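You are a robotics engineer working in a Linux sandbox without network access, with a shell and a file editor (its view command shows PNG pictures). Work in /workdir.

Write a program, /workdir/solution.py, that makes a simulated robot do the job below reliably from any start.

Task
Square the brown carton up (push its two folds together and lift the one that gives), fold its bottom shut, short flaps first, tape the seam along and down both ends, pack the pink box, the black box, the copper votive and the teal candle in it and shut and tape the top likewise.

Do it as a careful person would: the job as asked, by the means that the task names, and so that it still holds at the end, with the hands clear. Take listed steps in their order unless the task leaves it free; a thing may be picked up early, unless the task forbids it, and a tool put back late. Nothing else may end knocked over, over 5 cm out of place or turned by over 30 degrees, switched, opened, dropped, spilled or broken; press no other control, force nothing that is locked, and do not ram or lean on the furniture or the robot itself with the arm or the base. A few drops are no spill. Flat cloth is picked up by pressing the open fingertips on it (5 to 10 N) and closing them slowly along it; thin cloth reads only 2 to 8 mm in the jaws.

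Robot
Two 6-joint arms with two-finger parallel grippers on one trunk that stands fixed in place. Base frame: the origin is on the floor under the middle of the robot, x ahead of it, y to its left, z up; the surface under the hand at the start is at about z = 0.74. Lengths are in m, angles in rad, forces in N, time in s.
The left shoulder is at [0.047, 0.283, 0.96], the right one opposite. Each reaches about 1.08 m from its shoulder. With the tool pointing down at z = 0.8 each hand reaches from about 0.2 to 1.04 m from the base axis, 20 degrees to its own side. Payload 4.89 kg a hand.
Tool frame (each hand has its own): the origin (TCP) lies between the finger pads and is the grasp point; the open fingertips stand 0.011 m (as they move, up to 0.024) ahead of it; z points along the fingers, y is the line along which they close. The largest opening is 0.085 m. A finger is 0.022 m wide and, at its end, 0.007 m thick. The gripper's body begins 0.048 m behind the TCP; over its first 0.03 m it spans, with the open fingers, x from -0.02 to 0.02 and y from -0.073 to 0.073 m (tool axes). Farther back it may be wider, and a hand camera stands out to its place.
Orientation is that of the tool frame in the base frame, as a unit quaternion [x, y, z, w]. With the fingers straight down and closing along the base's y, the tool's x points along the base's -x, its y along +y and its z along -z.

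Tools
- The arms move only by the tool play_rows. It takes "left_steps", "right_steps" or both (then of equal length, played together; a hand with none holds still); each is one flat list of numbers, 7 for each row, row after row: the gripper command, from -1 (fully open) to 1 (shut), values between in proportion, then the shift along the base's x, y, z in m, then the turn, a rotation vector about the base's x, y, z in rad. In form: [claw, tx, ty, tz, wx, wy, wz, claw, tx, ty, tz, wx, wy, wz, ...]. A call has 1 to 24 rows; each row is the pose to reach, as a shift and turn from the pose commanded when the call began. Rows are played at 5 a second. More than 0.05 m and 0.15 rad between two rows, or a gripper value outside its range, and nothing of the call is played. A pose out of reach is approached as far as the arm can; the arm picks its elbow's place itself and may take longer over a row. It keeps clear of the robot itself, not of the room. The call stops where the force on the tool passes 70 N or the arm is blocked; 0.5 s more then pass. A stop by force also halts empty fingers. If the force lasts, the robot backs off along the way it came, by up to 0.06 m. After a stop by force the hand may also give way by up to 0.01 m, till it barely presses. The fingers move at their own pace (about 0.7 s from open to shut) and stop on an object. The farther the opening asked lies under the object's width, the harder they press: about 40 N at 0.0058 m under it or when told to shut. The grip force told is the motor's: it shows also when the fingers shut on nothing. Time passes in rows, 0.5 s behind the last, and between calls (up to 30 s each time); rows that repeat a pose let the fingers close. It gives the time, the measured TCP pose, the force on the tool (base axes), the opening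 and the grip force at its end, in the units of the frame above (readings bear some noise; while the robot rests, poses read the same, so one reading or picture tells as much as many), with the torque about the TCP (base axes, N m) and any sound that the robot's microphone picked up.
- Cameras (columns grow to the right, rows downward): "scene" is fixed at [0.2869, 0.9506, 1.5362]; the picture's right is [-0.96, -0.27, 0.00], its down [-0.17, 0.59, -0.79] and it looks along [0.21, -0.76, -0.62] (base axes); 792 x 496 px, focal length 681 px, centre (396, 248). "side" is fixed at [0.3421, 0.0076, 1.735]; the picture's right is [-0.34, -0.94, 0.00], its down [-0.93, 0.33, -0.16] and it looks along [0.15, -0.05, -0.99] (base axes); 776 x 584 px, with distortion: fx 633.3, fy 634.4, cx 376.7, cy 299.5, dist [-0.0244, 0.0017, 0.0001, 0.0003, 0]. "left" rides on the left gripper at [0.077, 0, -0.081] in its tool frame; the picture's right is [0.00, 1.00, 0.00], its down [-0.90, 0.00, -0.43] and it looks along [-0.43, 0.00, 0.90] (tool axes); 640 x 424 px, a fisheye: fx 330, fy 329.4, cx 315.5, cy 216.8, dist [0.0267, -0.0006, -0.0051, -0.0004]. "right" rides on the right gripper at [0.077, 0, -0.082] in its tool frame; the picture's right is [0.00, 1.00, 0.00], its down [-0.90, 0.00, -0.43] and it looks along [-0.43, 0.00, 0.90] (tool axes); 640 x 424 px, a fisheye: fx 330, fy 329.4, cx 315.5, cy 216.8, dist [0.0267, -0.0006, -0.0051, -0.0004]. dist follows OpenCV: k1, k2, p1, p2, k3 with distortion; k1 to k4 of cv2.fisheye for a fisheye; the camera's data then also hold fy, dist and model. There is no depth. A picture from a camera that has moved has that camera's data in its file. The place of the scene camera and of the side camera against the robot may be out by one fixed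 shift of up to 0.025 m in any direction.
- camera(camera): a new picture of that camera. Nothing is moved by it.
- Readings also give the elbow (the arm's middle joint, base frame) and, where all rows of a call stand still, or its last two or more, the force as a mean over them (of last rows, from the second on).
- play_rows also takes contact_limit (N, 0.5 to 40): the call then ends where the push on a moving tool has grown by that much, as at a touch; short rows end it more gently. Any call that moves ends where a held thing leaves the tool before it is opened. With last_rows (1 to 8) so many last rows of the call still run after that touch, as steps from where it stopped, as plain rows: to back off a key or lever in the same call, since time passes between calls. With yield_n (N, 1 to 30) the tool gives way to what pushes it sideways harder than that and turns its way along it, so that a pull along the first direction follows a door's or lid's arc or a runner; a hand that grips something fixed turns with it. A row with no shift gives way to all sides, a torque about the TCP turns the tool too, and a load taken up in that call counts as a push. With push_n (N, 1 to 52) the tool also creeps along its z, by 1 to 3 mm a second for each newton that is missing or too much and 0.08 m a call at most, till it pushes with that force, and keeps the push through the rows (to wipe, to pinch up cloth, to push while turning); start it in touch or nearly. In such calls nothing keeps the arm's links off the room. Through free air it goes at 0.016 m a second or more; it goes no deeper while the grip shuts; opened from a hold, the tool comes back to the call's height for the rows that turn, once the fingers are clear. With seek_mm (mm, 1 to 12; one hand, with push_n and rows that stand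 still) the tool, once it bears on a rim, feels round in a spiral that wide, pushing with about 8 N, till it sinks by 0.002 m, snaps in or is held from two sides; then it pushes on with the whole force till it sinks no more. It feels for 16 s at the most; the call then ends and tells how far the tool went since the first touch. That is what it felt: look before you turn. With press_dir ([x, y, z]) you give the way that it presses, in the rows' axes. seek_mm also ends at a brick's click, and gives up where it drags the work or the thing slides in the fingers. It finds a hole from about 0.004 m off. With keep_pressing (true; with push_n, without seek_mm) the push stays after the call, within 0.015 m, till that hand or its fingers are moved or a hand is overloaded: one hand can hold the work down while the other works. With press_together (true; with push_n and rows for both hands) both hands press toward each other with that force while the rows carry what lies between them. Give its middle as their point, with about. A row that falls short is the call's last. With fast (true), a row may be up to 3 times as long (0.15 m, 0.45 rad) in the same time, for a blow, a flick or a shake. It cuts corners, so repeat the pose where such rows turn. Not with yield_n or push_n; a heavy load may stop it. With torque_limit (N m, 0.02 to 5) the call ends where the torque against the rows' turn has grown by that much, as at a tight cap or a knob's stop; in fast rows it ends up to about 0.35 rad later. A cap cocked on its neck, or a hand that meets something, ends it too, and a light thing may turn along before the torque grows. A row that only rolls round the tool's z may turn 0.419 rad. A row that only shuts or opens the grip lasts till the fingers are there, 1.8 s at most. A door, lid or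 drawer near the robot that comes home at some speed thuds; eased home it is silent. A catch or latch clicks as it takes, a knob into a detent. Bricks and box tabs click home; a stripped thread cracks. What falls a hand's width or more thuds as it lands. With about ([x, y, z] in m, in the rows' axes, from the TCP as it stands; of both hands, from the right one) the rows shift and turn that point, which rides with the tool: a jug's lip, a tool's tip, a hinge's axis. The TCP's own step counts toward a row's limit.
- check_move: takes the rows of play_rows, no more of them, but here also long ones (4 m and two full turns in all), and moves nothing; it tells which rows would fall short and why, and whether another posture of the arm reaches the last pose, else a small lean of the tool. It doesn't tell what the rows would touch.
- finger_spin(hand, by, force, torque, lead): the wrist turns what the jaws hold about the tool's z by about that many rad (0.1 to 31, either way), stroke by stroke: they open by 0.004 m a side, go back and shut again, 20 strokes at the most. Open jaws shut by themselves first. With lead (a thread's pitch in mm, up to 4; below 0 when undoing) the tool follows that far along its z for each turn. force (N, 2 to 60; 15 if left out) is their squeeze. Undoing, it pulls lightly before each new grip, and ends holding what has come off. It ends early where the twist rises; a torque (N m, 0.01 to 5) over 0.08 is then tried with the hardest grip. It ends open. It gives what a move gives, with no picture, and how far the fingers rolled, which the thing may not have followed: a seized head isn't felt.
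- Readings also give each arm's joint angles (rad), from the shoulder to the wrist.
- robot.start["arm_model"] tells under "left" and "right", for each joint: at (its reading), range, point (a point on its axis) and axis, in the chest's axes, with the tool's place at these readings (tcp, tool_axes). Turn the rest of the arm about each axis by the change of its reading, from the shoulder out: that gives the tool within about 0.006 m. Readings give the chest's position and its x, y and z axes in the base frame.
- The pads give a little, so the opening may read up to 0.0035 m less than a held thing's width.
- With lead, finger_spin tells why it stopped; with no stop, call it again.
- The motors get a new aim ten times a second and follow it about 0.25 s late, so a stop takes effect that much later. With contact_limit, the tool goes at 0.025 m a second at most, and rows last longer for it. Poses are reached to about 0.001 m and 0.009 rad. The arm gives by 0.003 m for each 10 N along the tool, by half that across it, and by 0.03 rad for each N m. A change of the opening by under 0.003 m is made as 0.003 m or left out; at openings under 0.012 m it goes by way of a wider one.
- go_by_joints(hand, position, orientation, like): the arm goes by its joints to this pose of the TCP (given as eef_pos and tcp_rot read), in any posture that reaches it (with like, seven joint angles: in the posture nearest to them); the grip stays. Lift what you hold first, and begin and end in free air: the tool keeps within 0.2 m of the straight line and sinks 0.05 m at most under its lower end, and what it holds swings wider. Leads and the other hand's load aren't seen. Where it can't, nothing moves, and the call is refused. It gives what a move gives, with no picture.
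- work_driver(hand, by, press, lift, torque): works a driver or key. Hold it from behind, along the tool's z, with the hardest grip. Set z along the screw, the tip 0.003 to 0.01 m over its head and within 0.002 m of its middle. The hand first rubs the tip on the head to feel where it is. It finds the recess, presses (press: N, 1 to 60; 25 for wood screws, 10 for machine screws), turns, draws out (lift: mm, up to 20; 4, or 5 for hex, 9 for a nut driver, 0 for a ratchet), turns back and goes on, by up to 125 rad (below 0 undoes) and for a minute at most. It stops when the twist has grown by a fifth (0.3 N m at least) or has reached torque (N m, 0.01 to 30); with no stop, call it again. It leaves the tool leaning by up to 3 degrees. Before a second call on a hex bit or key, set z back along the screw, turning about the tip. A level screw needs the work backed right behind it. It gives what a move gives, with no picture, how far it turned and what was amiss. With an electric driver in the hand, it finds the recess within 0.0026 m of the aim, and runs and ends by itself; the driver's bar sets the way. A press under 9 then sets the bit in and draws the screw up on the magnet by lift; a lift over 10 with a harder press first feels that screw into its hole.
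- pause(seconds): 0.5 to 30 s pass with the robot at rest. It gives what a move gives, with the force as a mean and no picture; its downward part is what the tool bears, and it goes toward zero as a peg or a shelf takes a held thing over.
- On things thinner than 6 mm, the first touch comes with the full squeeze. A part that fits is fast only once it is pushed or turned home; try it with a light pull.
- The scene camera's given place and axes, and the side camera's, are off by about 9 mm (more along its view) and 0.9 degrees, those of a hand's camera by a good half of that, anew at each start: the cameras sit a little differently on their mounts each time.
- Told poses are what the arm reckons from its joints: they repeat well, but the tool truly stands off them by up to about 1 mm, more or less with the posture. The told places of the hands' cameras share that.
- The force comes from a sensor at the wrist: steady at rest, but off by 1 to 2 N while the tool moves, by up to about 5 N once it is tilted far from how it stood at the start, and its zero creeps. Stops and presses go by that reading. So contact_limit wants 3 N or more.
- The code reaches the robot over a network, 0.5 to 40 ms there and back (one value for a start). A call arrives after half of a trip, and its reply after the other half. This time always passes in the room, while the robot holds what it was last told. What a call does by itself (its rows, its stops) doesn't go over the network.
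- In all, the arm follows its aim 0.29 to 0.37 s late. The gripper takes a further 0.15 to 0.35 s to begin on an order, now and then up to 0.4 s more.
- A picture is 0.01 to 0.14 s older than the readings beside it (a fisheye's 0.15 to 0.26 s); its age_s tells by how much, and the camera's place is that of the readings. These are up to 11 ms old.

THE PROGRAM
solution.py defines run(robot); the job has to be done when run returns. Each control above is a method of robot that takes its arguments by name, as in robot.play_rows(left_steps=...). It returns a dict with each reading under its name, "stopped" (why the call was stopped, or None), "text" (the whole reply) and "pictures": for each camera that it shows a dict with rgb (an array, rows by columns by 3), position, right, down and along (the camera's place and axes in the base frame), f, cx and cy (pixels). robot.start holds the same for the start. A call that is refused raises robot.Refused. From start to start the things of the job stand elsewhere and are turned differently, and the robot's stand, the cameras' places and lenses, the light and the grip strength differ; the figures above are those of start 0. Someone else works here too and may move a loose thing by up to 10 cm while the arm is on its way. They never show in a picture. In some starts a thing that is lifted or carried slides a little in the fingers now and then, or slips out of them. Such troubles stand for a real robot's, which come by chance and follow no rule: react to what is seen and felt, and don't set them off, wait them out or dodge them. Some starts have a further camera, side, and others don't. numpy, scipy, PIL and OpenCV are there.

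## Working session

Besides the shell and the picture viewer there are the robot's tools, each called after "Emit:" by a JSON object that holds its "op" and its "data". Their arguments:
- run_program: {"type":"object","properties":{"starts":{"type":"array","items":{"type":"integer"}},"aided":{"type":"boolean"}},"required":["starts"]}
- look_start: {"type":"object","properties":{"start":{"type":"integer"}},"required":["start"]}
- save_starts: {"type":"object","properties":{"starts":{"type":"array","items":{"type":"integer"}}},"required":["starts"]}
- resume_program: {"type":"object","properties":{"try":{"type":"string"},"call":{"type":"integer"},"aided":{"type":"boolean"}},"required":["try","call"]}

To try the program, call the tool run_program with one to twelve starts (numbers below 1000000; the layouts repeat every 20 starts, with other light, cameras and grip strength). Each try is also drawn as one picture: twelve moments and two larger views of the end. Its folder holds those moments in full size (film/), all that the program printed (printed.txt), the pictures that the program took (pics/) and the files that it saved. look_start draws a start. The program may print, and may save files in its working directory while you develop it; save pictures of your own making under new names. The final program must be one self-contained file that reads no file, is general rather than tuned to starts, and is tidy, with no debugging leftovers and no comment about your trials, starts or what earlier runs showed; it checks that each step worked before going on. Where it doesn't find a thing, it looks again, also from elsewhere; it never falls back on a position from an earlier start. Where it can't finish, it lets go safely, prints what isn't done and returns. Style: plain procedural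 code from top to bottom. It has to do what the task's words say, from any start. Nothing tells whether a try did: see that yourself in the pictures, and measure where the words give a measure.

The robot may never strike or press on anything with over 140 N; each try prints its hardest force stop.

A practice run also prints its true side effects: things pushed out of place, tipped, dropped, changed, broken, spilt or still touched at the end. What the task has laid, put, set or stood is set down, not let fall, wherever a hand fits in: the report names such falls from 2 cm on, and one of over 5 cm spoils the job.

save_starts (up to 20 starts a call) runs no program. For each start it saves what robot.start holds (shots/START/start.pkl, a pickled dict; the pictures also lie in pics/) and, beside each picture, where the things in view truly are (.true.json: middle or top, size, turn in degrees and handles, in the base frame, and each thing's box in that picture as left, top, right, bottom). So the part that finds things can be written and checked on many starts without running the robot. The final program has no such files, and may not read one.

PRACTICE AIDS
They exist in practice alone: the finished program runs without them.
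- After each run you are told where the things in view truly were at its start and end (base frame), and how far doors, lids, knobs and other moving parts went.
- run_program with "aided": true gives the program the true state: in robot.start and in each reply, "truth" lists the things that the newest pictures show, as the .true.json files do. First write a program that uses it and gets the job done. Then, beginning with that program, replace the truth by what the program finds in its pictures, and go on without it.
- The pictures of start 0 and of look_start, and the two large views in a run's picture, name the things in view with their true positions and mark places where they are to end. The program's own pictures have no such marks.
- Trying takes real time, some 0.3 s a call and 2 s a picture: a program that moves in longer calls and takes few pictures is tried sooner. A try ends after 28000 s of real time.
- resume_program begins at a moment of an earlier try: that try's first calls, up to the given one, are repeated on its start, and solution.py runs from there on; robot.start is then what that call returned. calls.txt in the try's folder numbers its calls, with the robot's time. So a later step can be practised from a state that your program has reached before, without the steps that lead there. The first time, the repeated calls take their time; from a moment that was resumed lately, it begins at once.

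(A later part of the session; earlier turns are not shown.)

```bash
cd /workdir && wc -l src/*.py && cat src/p0_base.py src/p1_arm.py
```

```text
  190 src/p0_base.py
  193 src/p1_arm.py
  110 src/p2_see.py
  243 src/p3_fit.py
  159 src/p4_moves.py
  182 src/p5_find.py
  201 src/p6_plan.py
  498 src/p7_job.py
   40 src/p9_run.py
   79 src/x_dev.py
 1895 total
"""Set up a flat carton, tape its bottom, pack four goods in it and tape its top, with two arms."""
import itertools

import cv2
import numpy as np
from scipy.ndimage import uniform_filter
from scipy.optimize import least_squares
from scipy.spatial import ConvexHull
from scipy.spatial.transform import Rotation

X, Y, Z = np.eye(3)
HANDS = ('left', 'right')
SIDE = {'left': 1, 'right': -1}
WIDE = 0.085
TABLE = 0.74

# What the program knows: the last readings, what it has commanded, and where things are.
W = {}


class Stuck(Exception):
    """A step did not work and cannot be made good."""


# ---------------------------------------------------------------- poses

inv = np.linalg.inv
norm = np.linalg.norm


def vec(*values):
    return np.array(values[0] if len(values) == 1 else values, float)


def unit(v):
    return vec(v) / np.maximum(norm(v, axis=-1, keepdims=True), 1e-12)


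def sin(degrees):
    return np.sin(np.radians(degrees))


def cos(degrees):
    return np.cos(np.radians(degrees))


def pose(place, axes=np.eye(3)):
    T = np.eye(4)
    T[:3, :3], T[:3, 3] = axes, place
    return T


def shift(*way):
    return pose(vec(*way))


def up(height):
    return shift(0, 0, height)


def turn(axis, degrees, point=(0, 0, 0)):
    R = Rotation.from_rotvec(unit(axis) * np.radians(degrees)).as_matrix()
    return pose(vec(point) - R @ vec(point), R)


def flat_pose(x, y, yaw):
    """A frame on the table top."""
    return shift(x, y, TABLE) @ turn(Z, yaw)


def heading(T):
    return np.degrees(np.arctan2(T[1, 0], T[0, 0]))


def wrap(degrees, period=360):
    return (degrees + period / 2) % period - period / 2


def apply(T, points):
    return vec(points) @ T[:3, :3].T + T[:3, 3]


def tool(place, z, x):
    z = unit(z)
    x = unit(x - z * (x @ z))
    return pose(place, np.c_[x, np.cross(z, x), z])


def tip_ahead(opening):
    """How far the fingertips stand ahead of the TCP."""
    return np.sqrt(0.057 ** 2 - (opening / 2 - 0.005) ** 2) - 0.0325


def tip(place, z, x, opening=0.0):
    """The tool pose that has the middle between the fingertips at this place."""
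    return tool(vec(place) - unit(z) * tip_ahead(opening), z, x)


def lean(degrees, toward):
    """The way the fingers point when the hand leans over from the vertical."""
    return -Z * cos(degrees) - unit(toward) * sin(degrees)


def between(T0, T1):
    return T1[:3, 3] - T0[:3, 3], Rotation.from_matrix(T1[:3, :3] @ T0[:3, :3].T).as_rotvec()


def blend(T0, T1, share):
    way, spin = between(T0, T1)
    return pose(T0[:3, 3] + share * way, Rotation.from_rotvec(share * spin).as_matrix() @ T0[:3, :3])


# ---------------------------------------------------------------- talking to the robot

def note(reply, settle=()):
    """Keep the readings; for the hands in settle, further moves count from where they truly are."""
    if 'left_eef_pos' in reply:
        W['reply'] = {key: value for key, value in reply.items() if key != 'pictures'}
        for hand in HANDS:
            W['at'][hand] = pose(reply[hand + '_eef_pos'], Rotation.from_quat(reply[hand + '_tcp_rot']).as_matrix())
            if hand in settle:
                W['aim'][hand] = W['at'][hand]


def force(hand):
    return vec(W['reply'][hand + '_contact_force'])


def opening(hand):
    return W['reply'][hand + '_opening']


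def gripping(hand):
    return W['reply'][hand + '_finger_force'] > 3 and opening(hand) > 0.0008


def heard(sound):
    return ' '.join(W['heard']).count(sound)


def play(rows, **options):
    """Play one pose a row for each hand given. Returns why the robot stopped, or None."""
    total = len(next(iter(rows.values())))
    done = 0
    while done < total:
        count = int(np.ceil((total - done) / np.ceil((total - done) / 24)))
        steps = {}
        for hand, poses in rows.items():
            claw = float(np.clip(1 - 2 * W['grip'][hand] / WIDE, -1, 1))
            steps[hand + '_steps'] = [float(value) for T in poses[done:done + count]
                                      for value in (claw, *np.concatenate(between(W['aim'][hand], T)))]
        reply = W['robot'].play_rows(**steps, **options)
        done += count
        W['aim'].update({hand: poses[done - 1] for hand, poses in rows.items()})
        stop = reply['stopped'] or ('out of reach' if 'hand out of reach' in reply['text'] else None)
        note(reply, HANDS if reply['stopped'] and 'held thing' not in stop else rows if stop else ())
        W['heard'] += [line for line in reply['text'].split('\n') if line.startswith('heard')]
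        if stop and 'held thing left' in stop and all(gripping(hand) for hand in W['load'] if hand in stop.split(':')[0]):
            row = done - count + int(stop.split()[3]) - 1
            return move(**{hand: poses[row:] for hand, poses in rows.items()}, step=0.049, **options)
        if stop:
            return stop
    return None


def move(left=None, right=None, step=0.04, hold=0, **options):
    """Go straight from pose to pose, both hands in step. Returns why the robot stopped, or None."""
    paths = {hand: [path] if np.ndim(path) == 2 else list(path)
             for hand, path in zip(HANDS, (left, right)) if path is not None}
    length = max(map(len, paths.values()))
    paths = {hand: [W['aim'][hand]] + path + path[-1:] * (length - len(path)) for hand, path in paths.items()}
    rows = {hand: [] for hand in paths}
    for i in range(length):
        legs = [between(path[i], path[i + 1]) for path in paths.values()]
        count = int(max(max(norm(way) / step, norm(spin) / 0.145) for way, spin in legs) - 1e-6) + 1
        for hand, path in paths.items():
            rows[hand] += [blend(path[i], path[i + 1], (k + 1) / count) for k in range(count)]
    return play({hand: poses + poses[-1:] * hold for hand, poses in rows.items()}, **options)


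def must(stop, doing):
    if stop:
        raise Stuck('%s: %s' % (doing, stop))


def grip(hold=3, **openings):
    W['grip'].update(openings)
    return move(**{hand: W['aim'][hand] for hand in openings}, hold=hold)


# ---------------------------------------------------------------- the arms and the room they need

UPPER_ARM, FOREARM, WRIST_OFFSET, WRIST_LINK, HAND_LENGTH = 0.425, 0.392, 0.134, 0.1, 0.242


def skeleton(hand, q):
    """The tool poses, and balls round the arm's links, for joint angles q[..., 6]."""
    side, base = SIDE[hand], W['base'][hand]
    pan, shoulder, elbow, wrist, swivel, roll = np.moveaxis(q, -1, 0)[..., None]
    out = np.cos(pan) * X - side * np.sin(pan) * Y
    inward = -np.sin(pan) * X - side * np.cos(pan) * Y
    upper, fore, back = (np.sin(a) * out + np.cos(a) * Z for a in (shoulder, shoulder + elbow, shoulder + elbow - wrist))
    link = side * np.cross(back, inward)
    z = np.cos(swivel) * inward - np.sin(swivel) * back
    x = side * np.sin(roll) * np.cross(z, link) - np.cos(roll) * link
    p_elbow = base + UPPER_ARM * upper
    p_wrist = p_elbow + FOREARM * fore
    p_link = p_wrist + WRIST_OFFSET * inward
    p_hand = p_link + WRIST_LINK * link
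    T = np.zeros(q.shape[:-1] + (4, 4))
    T[..., :3, :], T[..., 3, 3] = np.stack([x, np.cross(z, x), z, p_hand + HAND_LENGTH * z], -1), 1
    balls = [base + 0.138 * inward + k * UPPER_ARM * upper for k in np.linspace(0, 1, 7)]
    balls += [p_elbow + 0.07 * inward, p_elbow + 0.01 * inward]
    balls += [p_elbow + 0.007 * inward + k * FOREARM * fore for k in np.linspace(1 / 7, 1, 7)]
    balls += [p_wrist - 0.02 * inward, p_wrist + 0.06 * inward, p_link - 0.02 * link, p_link + 0.04 * link]
    balls += [p_hand + k * z for k in (-0.02, 0.03, 0.08)]
    return T, np.stack(balls, -2)


ARM_RADII = vec([0.088, 0.08, 0.08, 0.085, 0.09, 0.095, 0.104, 0.062, 0.06] + [0.044] * 7 + [0.046] * 4 + [0.046, 0.043, 0.043])


def solve_joints(hand, T):
    """Joint angles for tool poses T[..., 4, 4], with the elbow up; nan where the arm is too short."""
    side = SIDE[hand]
    x, z = T[..., :3, 0], T[..., :3, 2]
    d = T[..., :3, 3] - HAND_LENGTH * z - W['base'][hand]
    with np.errstate(invalid='ignore'):
        radius = np.sqrt(d[..., 0] ** 2 + d[..., 1] ** 2 - WRIST_OFFSET ** 2)
        pan = -side * np.arctan2(d[..., 1], d[..., 0]) - np.arctan2(WRIST_OFFSET, radius)
        out = np.cos(pan)[..., None] * X - side * np.sin(pan)[..., None] * Y
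        inward = -np.sin(pan)[..., None] * X - side * np.cos(pan)[..., None] * Y
        swivel = np.arccos(np.sum(z * inward, -1))
        pitch = np.arctan2(-np.sum(z * out, -1), -z[..., 2])
        link = np.cos(pitch)[..., None] * out - np.sin(pitch)[..., None] * Z
        a, b = radius - WRIST_LINK * np.cos(pitch), d[..., 2] + WRIST_LINK * np.sin(pitch)
        elbow = np.arccos((a * a + b * b - UPPER_ARM ** 2 - FOREARM ** 2) / (2 * UPPER_ARM * FOREARM))
    shoulder = np.arctan2(a, b) - np.arctan2(FOREARM * np.sin(elbow), UPPER_ARM + FOREARM * np.cos(elbow))
    roll = np.arctan2(side * np.sum(x * np.cross(z, link), -1), -np.sum(x * link, -1))
    return np.stack([pan, shoulder, elbow, shoulder + elbow - pitch, swivel, roll], -1)


def hand_balls(gap):
    """Balls (x, y, z, radius) round the gripper and its camera, in the tool frame."""
    end, half = tip_ahead(gap), gap / 2
    finger = [(x, half + 0.0035, end - 0.004, 0.005) for x in (-0.007, 0.007)]
    finger += [(x, half + 0.007, end - 0.018, 0.009) for x in (-0.004, 0.004)]
    joint, knuckle = vec(0, half + 0.019, end - 0.059, 0.014), vec(0, 0.049 + min(gap / 7, 0.008), -0.07 - 0.28 * gap, 0.014)
    finger += [(0, half + 0.007, end - 0.036, 0.013), (0, half / 2 + 0.012, -0.055, 0.02), joint, (joint + knuckle) / 2, knuckle]
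    body = [(0, 0, -0.085, 0.034), (0, 0, -0.12, 0.04), (-0.032, 0, -0.105, 0.027), (0.075, 0, -0.097, 0.027), (0.045, 0, -0.108, 0.024)]
    return vec(body + finger + [(x, -y, z, r) for x, y, z, r in finger])


def block(T, size):
    """An obstacle, as the six planes of a box that stands on the origin of frame T."""
    normals = np.r_[T[:3, :3].T, -T[:3, :3].T]
    reach = vec(size[0] / 2, size[1] / 2, size[2], size[0] / 2, size[1] / 2, 0)
    return np.c_[normals, -normals @ T[:3, 3] - reach]


def ball_gap(balls, obstacles):
    """How far balls[..., n, 4] stay from the nearest obstacle."""
    gap = np.full(balls.shape[:-2], np.inf)
    for planes in obstacles:
        outside = (balls[..., :3] @ planes[:, :3].T + planes[:, 3]).max(-1)
        gap = np.minimum(gap, (outside - balls[..., 3]).min(-1))
    return gap


def pair_gap(a, b):
    squares = (np.sum(a[..., :3] ** 2, -1)[..., :, None] + np.sum(b[..., :3] ** 2, -1)[..., None, :]
               - 2 * a[..., :3] @ np.swapaxes(b[..., :3], -1, -2))
    return (np.sqrt(np.abs(squares)) - a[..., :, None, 3] - b[..., None, :, 3]).min((-1, -2))


def carried(T, balls):
    """Balls that ride with the poses T[..., 4, 4]."""
    centres = balls[:, :3] @ np.swapaxes(T[..., :3, :3], -1, -2) + T[..., None, :3, 3]
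    return np.concatenate([centres, np.broadcast_to(balls[:, 3:], centres.shape[:-1] + (1,))], -1)


def arm_balls(hand, q, gap, load=None):
    T, centres = skeleton(hand, q)
    arm = np.concatenate([centres, np.broadcast_to(ARM_RADII[:, None], centres.shape[:-1] + (1,))], -1)
    return np.concatenate([arm, carried(T, hand_balls(gap) if load is None else np.r_[hand_balls(gap), load])], -2)


def arm_room(hand, q, balls, obstacles):
    """The least room that an arm has to obstacles, to itself and (as a length) to its joints' limits."""
    low, high = W['limits'][hand]
    slack = np.minimum(q - low, high - q).min(-1) * 0.3
    own = np.minimum(pair_gap(balls[..., :5, :], balls[..., 18:, :]), pair_gap(balls[..., 9:17, :], balls[..., 23:, :]) + 0.015)
    table = (balls[..., 2] - balls[..., 3]).min(-1) - TABLE + 0.025
    return np.nan_to_num(np.min([slack, own, table, ball_gap(balls, obstacles)], 0), nan=-1)


def room(q, obstacles, gaps, loads=None, only=None):
    """The least room that the arms (or only one of them) have at joint angles q[hand][..., 6]."""
    balls = {hand: arm_balls(hand, q[hand], gaps[hand], (loads or {}).get(hand)) for hand in q}
    least = [arm_room(hand, q[hand], balls[hand], obstacles) for hand in q if only in (None, hand)]
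    if len(q) == 2:
        least.append(np.nan_to_num(pair_gap(balls['left'], balls['right']), nan=-1))
    return np.min(np.broadcast_arrays(*least), 0)


def obstacles(*but):
    return [planes for name, planes in W['blocks'].items() if name not in but]


def joint_route(start, goal, blocks, gaps, moving):
    """Corner points (12 angles each) of a short way between two postures that keeps clear of everything."""
    only = None if moving.all() else HANDS[int(moving[6])]

    def judge(corners):
        share = np.linspace(0, 1, 15)[:, None]
        q = (corners[:, :-1, None] * (1 - share) + corners[:, 1:, None] * share).reshape(len(corners), -1, 12)
        free = room({'left': q[..., :6], 'right': q[..., 6:]}, blocks, gaps, W['load'], only)
        near = np.minimum(free[:, :1] + 0.05 * np.abs(q - start).max(-1), free[:, -1:] + 0.05 * np.abs(q - goal).max(-1))
        lack = np.maximum(np.minimum(0.04, near - 0.003) - free, 0).max(1)
        return np.abs(np.diff(corners, axis=1)).max(-1).sum(-1) + 150 * lack, lack

    best = np.linspace(start, goal, 4)
    cost, lack = (value[0] for value in judge(best[None]))
    dice = np.random.default_rng(0)
    spread = moving * np.tile([0.3, 0.25, 0.25, 0.35, 0.35, 0.4], 2)
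    for attempt in range(16):
        if lack < (0.002 if attempt < 4 else 0.012):
            break
        corners = np.repeat(best[None], 60, 0)
        if attempt % 4 == 0:
            share = np.repeat(np.sort(dice.choice([0, 0.3, 0.7, 1], (60, 2, 2)), 1), 6, 2)
            corners[:, 1:3] = start + share * (goal - start)
            corners[:, 1:3, [1, 7]] -= moving[[1, 7]] * dice.uniform(0, 0.4, (60, 1, 2))
        corners[:, 1:3] += dice.normal(size=(60, 2, 12)) * spread * dice.uniform(0, 1, (60, 1, 1)) ** 2
        costs, lacks = judge(corners)
        if costs.min() < cost:
            best, cost, lack = corners[costs.argmin()], costs.min(), lacks[costs.argmin()]
    if lack > 0.028:
        raise Stuck('no free way for the arms')
    return best


def travel(left=None, right=None, but=(), **openings):
    """Take the hands through free air to these poses, round whatever stands in the way."""
    goals = {hand: T for hand, T in zip(HANDS, (left, right)) if T is not None}
    gaps = {hand: max(opening(hand), openings.get(hand + '_gap', 0)) for hand in HANDS}
    W['grip'].update({key[:-4]: value for key, value in openings.items()})
    for _ in range(3):
        start = np.concatenate([solve_joints(hand, W['aim'][hand]) for hand in HANDS])
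        goal = np.concatenate([solve_joints(hand, goals.get(hand, W['aim'][hand])) for hand in HANDS])
        if np.isnan(goal + start).any():
            raise Stuck('a pose is out of reach')
        corners = joint_route(start, goal, obstacles(*but), gaps, np.repeat([hand in goals for hand in HANDS], 6))
        fine = np.concatenate([np.linspace(a, b, 80) for a, b in zip(corners, corners[1:])])
        poses = {hand: skeleton(hand, fine[:, 6 * i:6 * i + 6])[0] for i, hand in enumerate(HANDS) if hand in goals}
        effort = [np.abs(np.diff(fine, axis=0)).max(1) / 0.16]
        for T in poses.values():
            effort.append(norm(np.diff(T[:, :3, 3], axis=0), axis=1) / 0.042)
            effort.append(norm(np.diff(T[:, :3, :3], axis=0), axis=(1, 2)) / np.sqrt(2) / 0.125)
        spent = np.r_[0, np.cumsum(np.max(effort, 0))]
        picks = np.searchsorted(spent, np.linspace(0, spent[-1], int(spent[-1]) + 2)[1:-1])
        stop = move(**{hand: [*T[picks], goals[hand]] for hand, T in poses.items()}, step=0.049, hold=2)
        if not stop:
            note(W['reply'], goals)
            return
    must(stop, 'on the way')


def start_up(robot):
    W.update(robot=robot, at={}, aim={}, grip={}, load={}, heard=[], base={}, limits={}, mount={}, askew={}, things={})
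    note(robot.start, HANDS)
    for hand in HANDS:
        model = robot.start['arm_model'][hand]
        W['grip'][hand] = opening(hand)
        W['base'][hand] = vec(robot.start['chest position']) + model['point'][0]
        W['mount'][hand] = inv(W['at'][hand]) @ camera_pose(robot.start['pictures'][hand])
        W['askew'][hand] = np.eye(4)
        W['limits'][hand] = np.delete(model['range'], 2, 0).T
        W['limits'][hand][:, 4] = np.radians([12, 168])
        W['limits'][hand][0, 2] = np.radians(15)
    W['blocks'] = {'bench': block(up(0.7), (0.35, 1.3, 0.1)), 'mast': block(shift(-0.08, 0, 0.7), (0.01, 0.01, 1.2))}
```

```bash
cd /workdir && cat src/p4_moves.py src/p6_plan.py
```

```text
# ---------------------------------------------------------------- the hands' paths, in the carton's own frame
# x runs along the seam, y to the left and z up from the table. A path is a list of (left, right) tool poses.

ROLLER = vec(0.1415, -0.0505, 0)
GUN_LEAN, GUN_SAG = 25, 41
GUN_BALLS = vec([(0.1415, -0.0505, z, 0.016) for z in (-0.015, 0.015)] + [(0.1, -0.03, 0, 0.03), (0.038, 0.009, 0, 0.06)]
                + [(x, -0.018, 0, 0.017) for x in (-0.145, -0.12, -0.095)])
GUN_BALLS[:, 2] += 0.029
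SPOTS = {'pink box': (0.036, 0.029, 0.028, 4), 'black box': (-0.036, -0.031, 0.025, 4),
         'copper votive': (0.038, -0.048, 0.026, 10), 'teal candle': (-0.038, 0.046, 0.024, 10)}


def touching(point, normal, z, x, gap=0.0):
    """The pose in which the shut fingertips, or with a gap the one on the normal's side, touch a face at this point."""
    axes = tool(point, z, x)[:3, :3]
    thick = 0.0035 if gap else 0.007
    return tip(point + normal * (0.011 * abs(normal @ axes[:, 0]) + thick * abs(normal @ axes[:, 1])), z, x, gap)


def on_flap(out, hinge, bend, radius, face=1):
    """A point on the outer (or inner) face of the flap on that side, and the face's normal."""
    half, height = (LONG, hinge - 0.0035) if out[0] else (SHORT, hinge)
    normal = face * (out * cos(bend) + Z * sin(bend))
    return out * (half - radius * sin(bend)) + Z * (height + radius * cos(bend)) + 0.0018 * normal, normal


def slide_pair(height):
    """Both hands, shut, over the flat carton's walls."""
    return [tip((0, side * 0.1, height), lean(10, side * Y), -X) for side in (1, -1)]


def at_fold(side, y, z, tilt):
    return tool((0, y, z), lean(tilt, side * Y), Y) @ shift(side * 0.011, 0, -tip_ahead(0.05))


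def squaring_pair(angle, squeeze):
    """Both hands at the flat carton's folds when its short walls stand at this angle, pushed together by so much."""
    left = vec(0.185 - 0.16 * (1 - cos(min(angle, 90))), 0.0033)
    foot = left - (0.21, 0)
    right = foot + 0.16 * vec(-cos(angle), sin(angle))
    inward = squeeze * unit(left - right)
    sink = np.interp(angle, (30, 45), (0, 0.015))
    right += sink * (vec(sin(6), -1) if angle < 84 else vec(cos(angle), -sin(angle)))
    return [at_fold(1, left[0] - inward[0], left[1], np.interp(angle, (45, 100), (6, 30))), at_fold(-1, *(right + inward), 6)]


def pinch_pair(slant, back=0.0):
    """Both hands on the short bottom flaps of the sleeve, or so far short of them."""
    return [tool((side * LONG, 0, 0.2435), (0, cos(slant), -sin(slant)), Z) @ up(-back) for side in (1, -1)]


def carry_frames(start, end, middle, height):
    """Frames that lift the carton, turn it about its middle with that at this height, and set it down."""
    first, last = start @ shift(middle), end @ shift(middle)
    high = [up(TABLE + height - T[2, 3]) @ T for T in (first, last)]
    return [T @ shift(-vec(middle)) for T in [first] + [blend(*high, k) for k in np.linspace(0, 1, 9)] + [last]]


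def upend_frames(lying, standing):
    return carry_frames(lying @ LYING, standing, (0, 0, 0.1315), 0.185)


def short_flaps_path(hinge, splay):
    """Both hands, shut, fold the short flaps against each other."""
    path = [[shift(0, 0.03, 0) @ touching(*on_flap(side * X, hinge, bend, radius), lean(tilt, side * X), Y) for side, tilt in ((1, 42), (-1, 30))]
            for bend, radius in ((0, 0.061), (12, 0.061), (25, 0.061), (40, 0.061), (58, 0.056), (76, 0.049), (90, 0.042))]
    outside = [shift(side * (0.012 + FLAP * sin(splay)), 0, 0) @ T for side, T in zip((1, -1), path[0])]
    return [[up(0.05) @ T for T in outside], outside] + path


def straddle_path(hinge):
    """The open right hand folds the near flap again and comes down on both short flaps."""
    return [shift(0.046, -0.018, 0) @ touching(*on_flap(-X, hinge, bend, 0.061), lean(7, -Y), Y, WIDE) for bend in (15, 30, 45, 60, 75, 94)]


def left_flap_path(hinge, splay):
    path = [shift(-0.045, 0, 0) @ touching(*on_flap(Y, hinge, bend, radius), lean(45, Y), Y)
            for bend, radius in ((0, 0.065), (15, 0.065), (30, 0.065), (45, 0.063), (60, 0.058), (75, 0.052), (90, 0.046))]
    outside = shift(0, 0.012 + FLAP * sin(splay), -0.005) @ path[0]
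    return [shift(0, 0.01, 0.045) @ outside, outside] + path


def right_flap_path(hinge, splay):
    """The half-open right hand folds the right flap and comes down on both long flaps."""
    path = [shift(0.06, 0.0335, 0) @ touching(*on_flap(-Y, hinge, bend, 0.0485), lean(20, X), -X, 0.06) for bend in range(0, 91, 15)]
    outside = shift(0, -0.012 - FLAP * sin(splay), 0) @ path[0]
    return [up(0.06) @ outside, outside] + path


def side_hold(hinge):
    return tip((-0.02, -0.062, hinge), lean(42, (-0.35, -1, 0)), vec(-1, 0.35, 0))


def gun_grip(slant):
    """The left hand on the gun's handle, in the frame of the gun as it lies."""
    return tool((-0.052, -0.018, 0.029), lean(slant, -X), -X)


def taping_pose(hinge, x, z, pitch):
    """The left hand when the gun's roller is at x and so far over the hinges, with the gun pitched head forward."""
    axes = np.c_[(sin(pitch), 0, -cos(pitch)), (-cos(pitch), 0, -sin(pitch)), Y]
    return pose(vec(x, 0, hinge + z) - axes @ (ROLLER + 0.029 * Z), axes) @ gun_grip(GUN_LEAN)


def truing_pose(hinge, gap):
    """The left hand when the side of the gun's head is at this distance from the carton's left wall."""
    return shift(0, SHORT + 0.031 + gap, 0) @ taping_pose(hinge, 0.01, -0.03, -5)


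def gun_load(*slants):
    return np.concatenate([carried(inv(gun_grip(slant)), GUN_BALLS) for slant in slants])


def squeeze_pair(frame, point, gap, spread):
    """Both hands' fingertips at this distance from the long walls, either side of a point of the carton."""
    middle = apply(frame, point)
    return [tip(middle + side * (SHORT + 0.0018 + gap) * Y, (0.707 * cos(spread), -side * sin(spread), -0.707 * cos(spread)),
                side * Y * (1 if spread < 40 else -1), 0.06) @ shift(0.011 if spread < 40 else -0.011, 0, 0) for side in (1, -1)]


# The taped carton's frame as it stands bottom up, lies on its end and stands upright, and where it is squeezed.
TUMBLES = [np.eye(4), shift(-0.093, 0, 0.1088) @ turn(Y, 90), shift(0, 0, 0.186) @ turn(Y, 180)]
SQUEEZED = [(0, 0, 0.13), (0, 0, 0.12)]


def tumble_path(k, start, end, spread, gap):
    """Both hands' poses through the k-th quarter turn, from carton frame start to end, and the carton's frames."""
    frames = carry_frames(start @ TUMBLES[k], end @ TUMBLES[k + 1], (0, 0, 0.093), 0.165)
    grips = [inv(TUMBLES[k]) @ T for T in squeeze_pair(TUMBLES[k], SQUEEZED[k], gap, spread)]
    return [[frame @ T for T in grips] for frame in frames], frames


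def splay_path(out):
    """Both hands, shut, bend two opposite top flaps outward."""
    aside = np.cross(Z, out) * (0.02 if out[0] else -0.03)
    path = [[shift(side * aside) @ touching(*on_flap(side * out, UPRIGHT, bend, 0.066, -1), lean(12, side * out), side * out)
             for side in (1, -1)] for bend in (0, -12, -24, -36, -48)]
    inside = [shift(-side * 0.012 * out) @ T for side, T in zip((1, -1), path[0])]
    return [[up(0.045) @ T for T in inside], inside] + path


def good_grip(name):
    """The right hand on a good, in the good's frame; it leans toward its camera, which is on the good's +x side."""
    _, _, width, height = GOODS[name]
    return tip((0, 0, height - SPOTS[name][2]), lean(SPOTS[name][3], X), X, width)


def packed_pose(name):
    x, y = SPOTS[name][:2]
    return shift(x, y, 0.0075) @ turn(Z, -90 * np.sign(y))


def box_balls(x, y, z0, z1):
    """Small balls over the faces of a box."""
    cells = vec(list(itertools.product(range(5), range(4), range(5))))
    cells = cells[((cells == 0) | (cells == (4, 3, 4))).any(1)]
    return np.c_[cells / (4, 3, 4) * (2 * x, 2 * y, z1 - z0) + (-x, -y, z0), np.full(len(cells), 0.004)]


# ---------------------------------------------------------------- choosing where to work

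def leg(left=None, right=None, gaps=(0, 0), load=None):
    """A stretch of work to be checked for room: each hand's poses and opening, and what the left hand carries."""
    poses = {hand: np.reshape(T, (-1, 4, 4)) for hand, T in zip(HANDS, (left, right)) if T is not None}
    return poses, dict(zip(HANDS, gaps)), {'left': load}


def least_room(frames, legs, blocks, least=None):
    """For each frame, the least room that the arms have on these legs; frames with none are not followed up."""
    least = np.full(len(frames), 0.04) if least is None else least.copy()
    for poses, gaps, loads in legs:
        alive = np.flatnonzero(least > 0)
        for part in np.array_split(alive, len(alive) // 400 + 1) if len(alive) else ():
            q = {hand: solve_joints(hand, frames[part, None] @ T) for hand, T in poses.items()}
            free = room(q, blocks, gaps, loads).min(1)
            for angles in q.values():
                free[(np.abs(np.diff(angles, axis=1)) > 2.6).any((1, 2))] = -1
            least[part] = np.minimum(least[part], free)
    return least


def low_balls(legs, bulk):
    """Those balls, of the hands on these legs and of the carton's bulk, that come low enough to meet a good."""
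    balls = np.concatenate([bulk] + [carried(T, hand_balls(gaps[hand])).reshape(-1, 4) for poses, gaps, _ in legs for hand, T in poses.items()])
    return balls[balls[:, 2] - balls[:, 3] < 0.085]


def goods_near(balls, margin):
    """For each good, whether it stands within this margin of balls[..., n, 4]."""
    return np.stack([ball_gap(balls, [W['blocks'][name]]) < margin for name in GOODS], -1)


def table_room(frames, x, y):
    """How far a rectangle of these half sizes stays inside the table's front and right edges."""
    corners = carried(inv(W['things']['table']) @ frames, np.c_[rectangle(-x, x, -y, y, 0), np.zeros(4)])
    return corners[..., :2].min((-1, -2))


def closing_legs(hinge, splay):
    short, straddle = short_flaps_path(hinge, splay), straddle_path(hinge)
    left, right = left_flap_path(hinge, splay), right_flap_path(hinge, splay)
    return [leg(*zip(short[1], short[-1])), leg(short[-1][0], [straddle[0], straddle[-1]], (0, WIDE)),
            leg([left[1], left[-1]], straddle[-1], (0, WIDE)), leg(left[-1], [right[1], right[-1]], (0, 0.06))]


def taping_legs(hinge):
    first = [taping_pose(hinge, *at) for at in ((-0.14, -0.047, 15), (-0.045, 0.012, -3))]
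    second = [taping_pose(hinge, *at) for at in ((-0.04, 0.012, -5), (0.09, 0.012, -52), (0.125, -0.052, -52), (0.14, -0.04, -35))]
    return [leg(second, side_hold(hinge), (0.022, 0), gun_load(GUN_LEAN)),
            leg(first, right_flap_path(hinge, 0)[-1], (0.022, 0.06), gun_load(GUN_LEAN)),
            leg([truing_pose(hinge, gap) for gap in (0.07, 0)], right_flap_path(hinge, 0)[-1], (0.022, 0.06), gun_load(GUN_LEAN))]


def tumble_legs(spread):
    base = up(TABLE)
    return [leg(*zip(*[[inv(base) @ T for T in pair] for pair in tumble_path(k, base, base, spread, 0.012)[0][::5]]), gaps=(0.06, 0.06))
            for k in (1, 0)]


def packing_legs():
    splays = [leg(*zip(*splay_path(out)[1::5])) for out in (X, Y)]
    return splays + [leg(right=[up(h) @ packed_pose(name) @ good_grip(name) for h in (0, 0.2)], gaps=(0, 0.055)) for name in GOODS]


def stations():
    """Where to fold, tape and pack the carton, best first; with the way to squeeze it there and the low balls of that work."""
    places = grid(0.54, 0.08, 0.2, 0.2, 0.02)
    frames = vec([pose(place) @ turn(Z, yaw) for place in places for yaw in range(-8, 49, 8)])
    fixed = obstacles('carton', *GOODS)
    bulk = np.r_[box_balls(0.125, 0.1, 0.01, 0.26), box_balls(0.145, 0.12, 0.15, 0.19), box_balls(0.145, 0.09, 0.02, 0.2)]
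    least = np.minimum(table_room(frames, 0.115, 0.09), ball_gap(carried(frames, bulk), fixed)).clip(max=0.02)
    for hinge, spin in ((UPRIGHT, 0), (BOTTOM_UP, 0), (BOTTOM_UP, 4)):
        least = least_room(frames @ turn(Z, spin), taping_legs(hinge), obstacles('carton', 'gun', *GOODS), least)
    least = least_room(frames, closing_legs(UPRIGHT, 25) + closing_legs(BOTTOM_UP, 0) + packing_legs(), fixed, least)
    options = []
    for spread in (45, 32):
        free = least_room(frames, tumble_legs(spread), fixed, least)
        around = uniform_filter(free.clip(0).reshape(21, 21, -1), 3, mode='constant').ravel()
        balls = low_balls(tumble_legs(spread) + taping_legs(BOTTOM_UP), bulk)
        for i in np.flatnonzero(free > 0):
            placed = carried(frames[i], balls)
            options.append((free[i] + around[i] - 0.006 * goods_near(placed, 0.012).sum(), frames[i], spread, placed))
    return [option[1:] for option in sorted(options, key=lambda option: -option[0])]


def upend_room(lying, station, slant, blocks):
    """The least room while the sleeve is taken from where it lies to the station, and the low balls of that."""
    frames = upend_frames(lying, station)
    pairs = [[frames[0] @ T for T in pinch_pair(slant, 0.07)]] + [[frame @ T for T in pinch_pair(slant)] for frame in frames[:2] + frames[3::2] + frames[-1:]]
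    legs = [leg(*zip(*pairs, [station @ T for T in pinch_pair(slant, 0.06)]), gaps=(0.03, 0.03))]
    bulk = carried(vec(frames), box_balls(0.11, 0.085, 0.002, 0.26))
    free = min(least_room(np.eye(4)[None], legs, blocks)[0], ball_gap(bulk[1:], blocks).min())
    lowered = [({hand: up(-TABLE) @ T for hand, T in poses.items()}, gaps, loads) for poses, gaps, loads in legs]
    return free, low_balls(lowered, bulk[1:].reshape(-1, 4) - (0, 0, TABLE, 0)) + (0, 0, TABLE, 0)


SLANTS = (45, 55, 65)
SQUARED = shift(0, -0.073, 0)


def choose_opening_place(flat, station, taken):
    """Where to square the flat carton up, as near as may be to where it lies, and the goods that are then in the way."""
    frames = vec([pose(place) @ turn(Z, heading(flat) + spin) for place in grid(*flat[:2, 3], 0.16, 0.14, 0.02) for spin in range(-32, 33, 8)])
    way, spin = norm(frames[:, :2, 3] - flat[:2, 3], axis=1), np.tile(np.abs(range(-32, 33, 8)), len(frames) // 9)
    slid = way + spin > 1e-6
    fixed = obstacles('carton', *GOODS)
    sheet = np.c_[np.concatenate([np.linspace(a, b, 14) for face in [rectangle(-0.131, 0.131, -0.185, 0.185, 0.006)]
                                  for a, b in zip(face, np.roll(face, -1, 0))]), np.zeros(56)]
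    arcs = [squaring_pair(2, -0.006)] + [squaring_pair(angle, 0) for angle in (14, 45, 100)]
    legs = [leg(*zip(*arcs), gaps=(0.05, 0.05)), leg(right=[squaring_pair(angle, 0)[1] for angle in (70, 125, 155)], gaps=(0, 0.05))]
    least = np.where(slid, ball_gap(carried(frames, sheet), fixed) - 0.006, 1)
    least = least_room(frames, legs, fixed, np.minimum(least, table_room(frames, 0.07, 0.19)).clip(max=0.02))
    least[slid] = least_room(frames, [leg(*slide_pair(0.01))], fixed, least)[slid] - 0.006
    alive = np.flatnonzero(least > 0.002)
    near = goods_near(carried(frames[alive], low_balls(legs, sheet[:0])), 0.004)
    near[slid[alive]] |= goods_near(carried(frames[alive][slid[alive]], low_balls(legs, sheet)), 0.008)
    for share in (0.25, 0.5, 0.75):
        passing = vec([blend(flat, T, share) for T in frames[alive]]).reshape(-1, 4, 4)
        near |= goods_near(carried(passing, sheet), 0.0) & slid[alive, None]
    costs = slid[alive] + 8 * way[alive] + 0.02 * spin[alive] + 1.5 * (near & ~taken).sum(1) + 60 * (0.012 - least[alive]).clip(0)
    options = []
    for k in np.argsort(costs):
        if options and costs[k] > min(option[0] for option in options):
            break
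        frame = frames[alive[k]]
        free, balls = max((upend_room(frame @ SQUARED, station, slant, fixed) for slant in SLANTS), key=lambda found: found[0])
        if free > 0.004 and ball_gap(carried(blend(flat, frame, 0.5), sheet), fixed) > -0.002:
            more = goods_near(balls, 0.008) & ~near[k]
            options.append((costs[k] + 1.5 * (more & ~taken).sum() + 100 * max(0.015 - free, 0), frame, near[k] | more,
                            np.r_[balls, carried(frame, low_balls(legs, sheet)), carried(blend(flat, frame, 0.5), sheet)]))
    if not options:
        raise Stuck('no place to square the carton up at')
    return min(options, key=lambda option: option[0])[1:]


def choose_grasp(name, offsets=(0,), blocks=None):
    """The frame in which a good is best gripped (its own, turned, and shifted by one of the offsets), and the room there."""
    _, length, width, _ = GOODS[name]
    frames = vec([W['things'][name] @ turn(Z, spin) @ shift(offset, 0, 0)
                  for spin in range(0, 360, 180 if length else 15) for offset in (offsets if length else [0])])
    legs = [leg(right=[up(height) @ good_grip(name) for height in (0, 0.03, 0.08, 0.2)], gaps=(0, width + 0.014))]
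    free = least_room(frames, legs, obstacles(name) if blocks is None else blocks)
    twist = np.abs(solve_joints('right', frames @ good_grip(name))[:, 5])
    best = np.argmax(np.minimum(free, 0.012) - 0.001 * np.nan_to_num(twist, nan=9) - 0.2 * norm(frames - W['things'][name], axis=1)[:, 3])
    return frames[best], free[best]


OFF_MIDDLE = (0, -0.01, 0.01, -0.02, 0.02)


def open_carton(station):
    """The room that the carton takes while it is packed."""
    return hull(station, np.concatenate(carton_shape(UPRIGHT, 0, *[-25] * 4)) * (1.06, 1.08, 1))


def choose_parking(name):
    """A spot for a good that is out of the way of all the work, and where it can be gripped again."""
    _, length, width, height = GOODS[name]
    frames = vec([pose(place) @ turn(Z, spin) for place in table_places(0.015) for spin in range(0, 360, 30)])
    ends = carried(frames, vec([(side * max(length - width, 0) / 2, 0, 0.01, width * (0.65 if length else 0.5)) for side in (1, -1)]))
    local = apply(inv(W['things']['table']), frames[:, :3, 3])
    least = np.min([ball_gap(ends, obstacles(name)) - 0.015, local[:, :2].min(1) - 0.035, 0.56 - local[:, 0]], 0).clip(max=0.012)
    legs = [leg(right=[up(rise) @ good_grip(name) for rise in (0, 0.03, 0.08, 0.2)], gaps=(0, width + 0.014))]
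    least = least_room(frames, legs, obstacles(name) + [open_carton(W['station'])], least)
    earlier = [other for other in list(GOODS)[:list(GOODS).index(name)] if other in W['blocks']]
    work = np.concatenate([W['work']] + [carried(choose_grasp(other, OFF_MIDDLE, obstacles('carton', name, other))[0] @ good_grip(other),
                                                 hand_balls(GOODS[other][2] + 0.014)) for other in earlier])
    spread = work[:, 3] ** 2 - (work[:, 2] - TABLE - height - 0.01).clip(0) ** 2
    work = np.c_[work[:, :2], np.full(len(work), TABLE + 0.01), np.sqrt(spread.clip(0))][spread > 0]
    for part in np.array_split(np.flatnonzero(least > 0), 20):
        least[part] = np.minimum(least[part], pair_gap(ends[part], work[None]) - 0.01)
    if least.max() <= 0.002:
        raise Stuck('no place to put the %s aside' % name)
    return frames[np.argmax(np.where(least > 0.002, least - 0.01 * norm(frames[:, :3, 3] - W['things'][name][:3, 3], axis=1), -1))]


def plan_work():
    """Choose the station. Returns where to square the carton up, and the goods to put aside first with their spots."""
    things, blocks = W['things'], W['blocks']
    for station, spread, work in stations()[:12]:
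        W.update(station=station, spread=spread, things=dict(things), blocks=dict(blocks))
        try:
            taken = goods_near(work, 0.012) | [choose_grasp(name, blocks=[open_carton(station)])[1] < 0.005 for name in GOODS]
            place, near, more = choose_opening_place(things['flat'], station, taken)
            W['work'] = np.r_[work, more]
            waiting, moves = [name for name, in_way in zip(GOODS, taken | near) if in_way], []
            while waiting:
                name = max(waiting, key=lambda name: choose_grasp(name, OFF_MIDDLE)[1])
                moves.append((name, choose_parking(name)))
                place_thing(*moves[-1])
                waiting.remove(name)
            W['work at the station'] = work
            return place, moves
        except Stuck:
            continue
        finally:
            W.update(things=things, blocks=blocks)
    raise Stuck('no place to work at')
```

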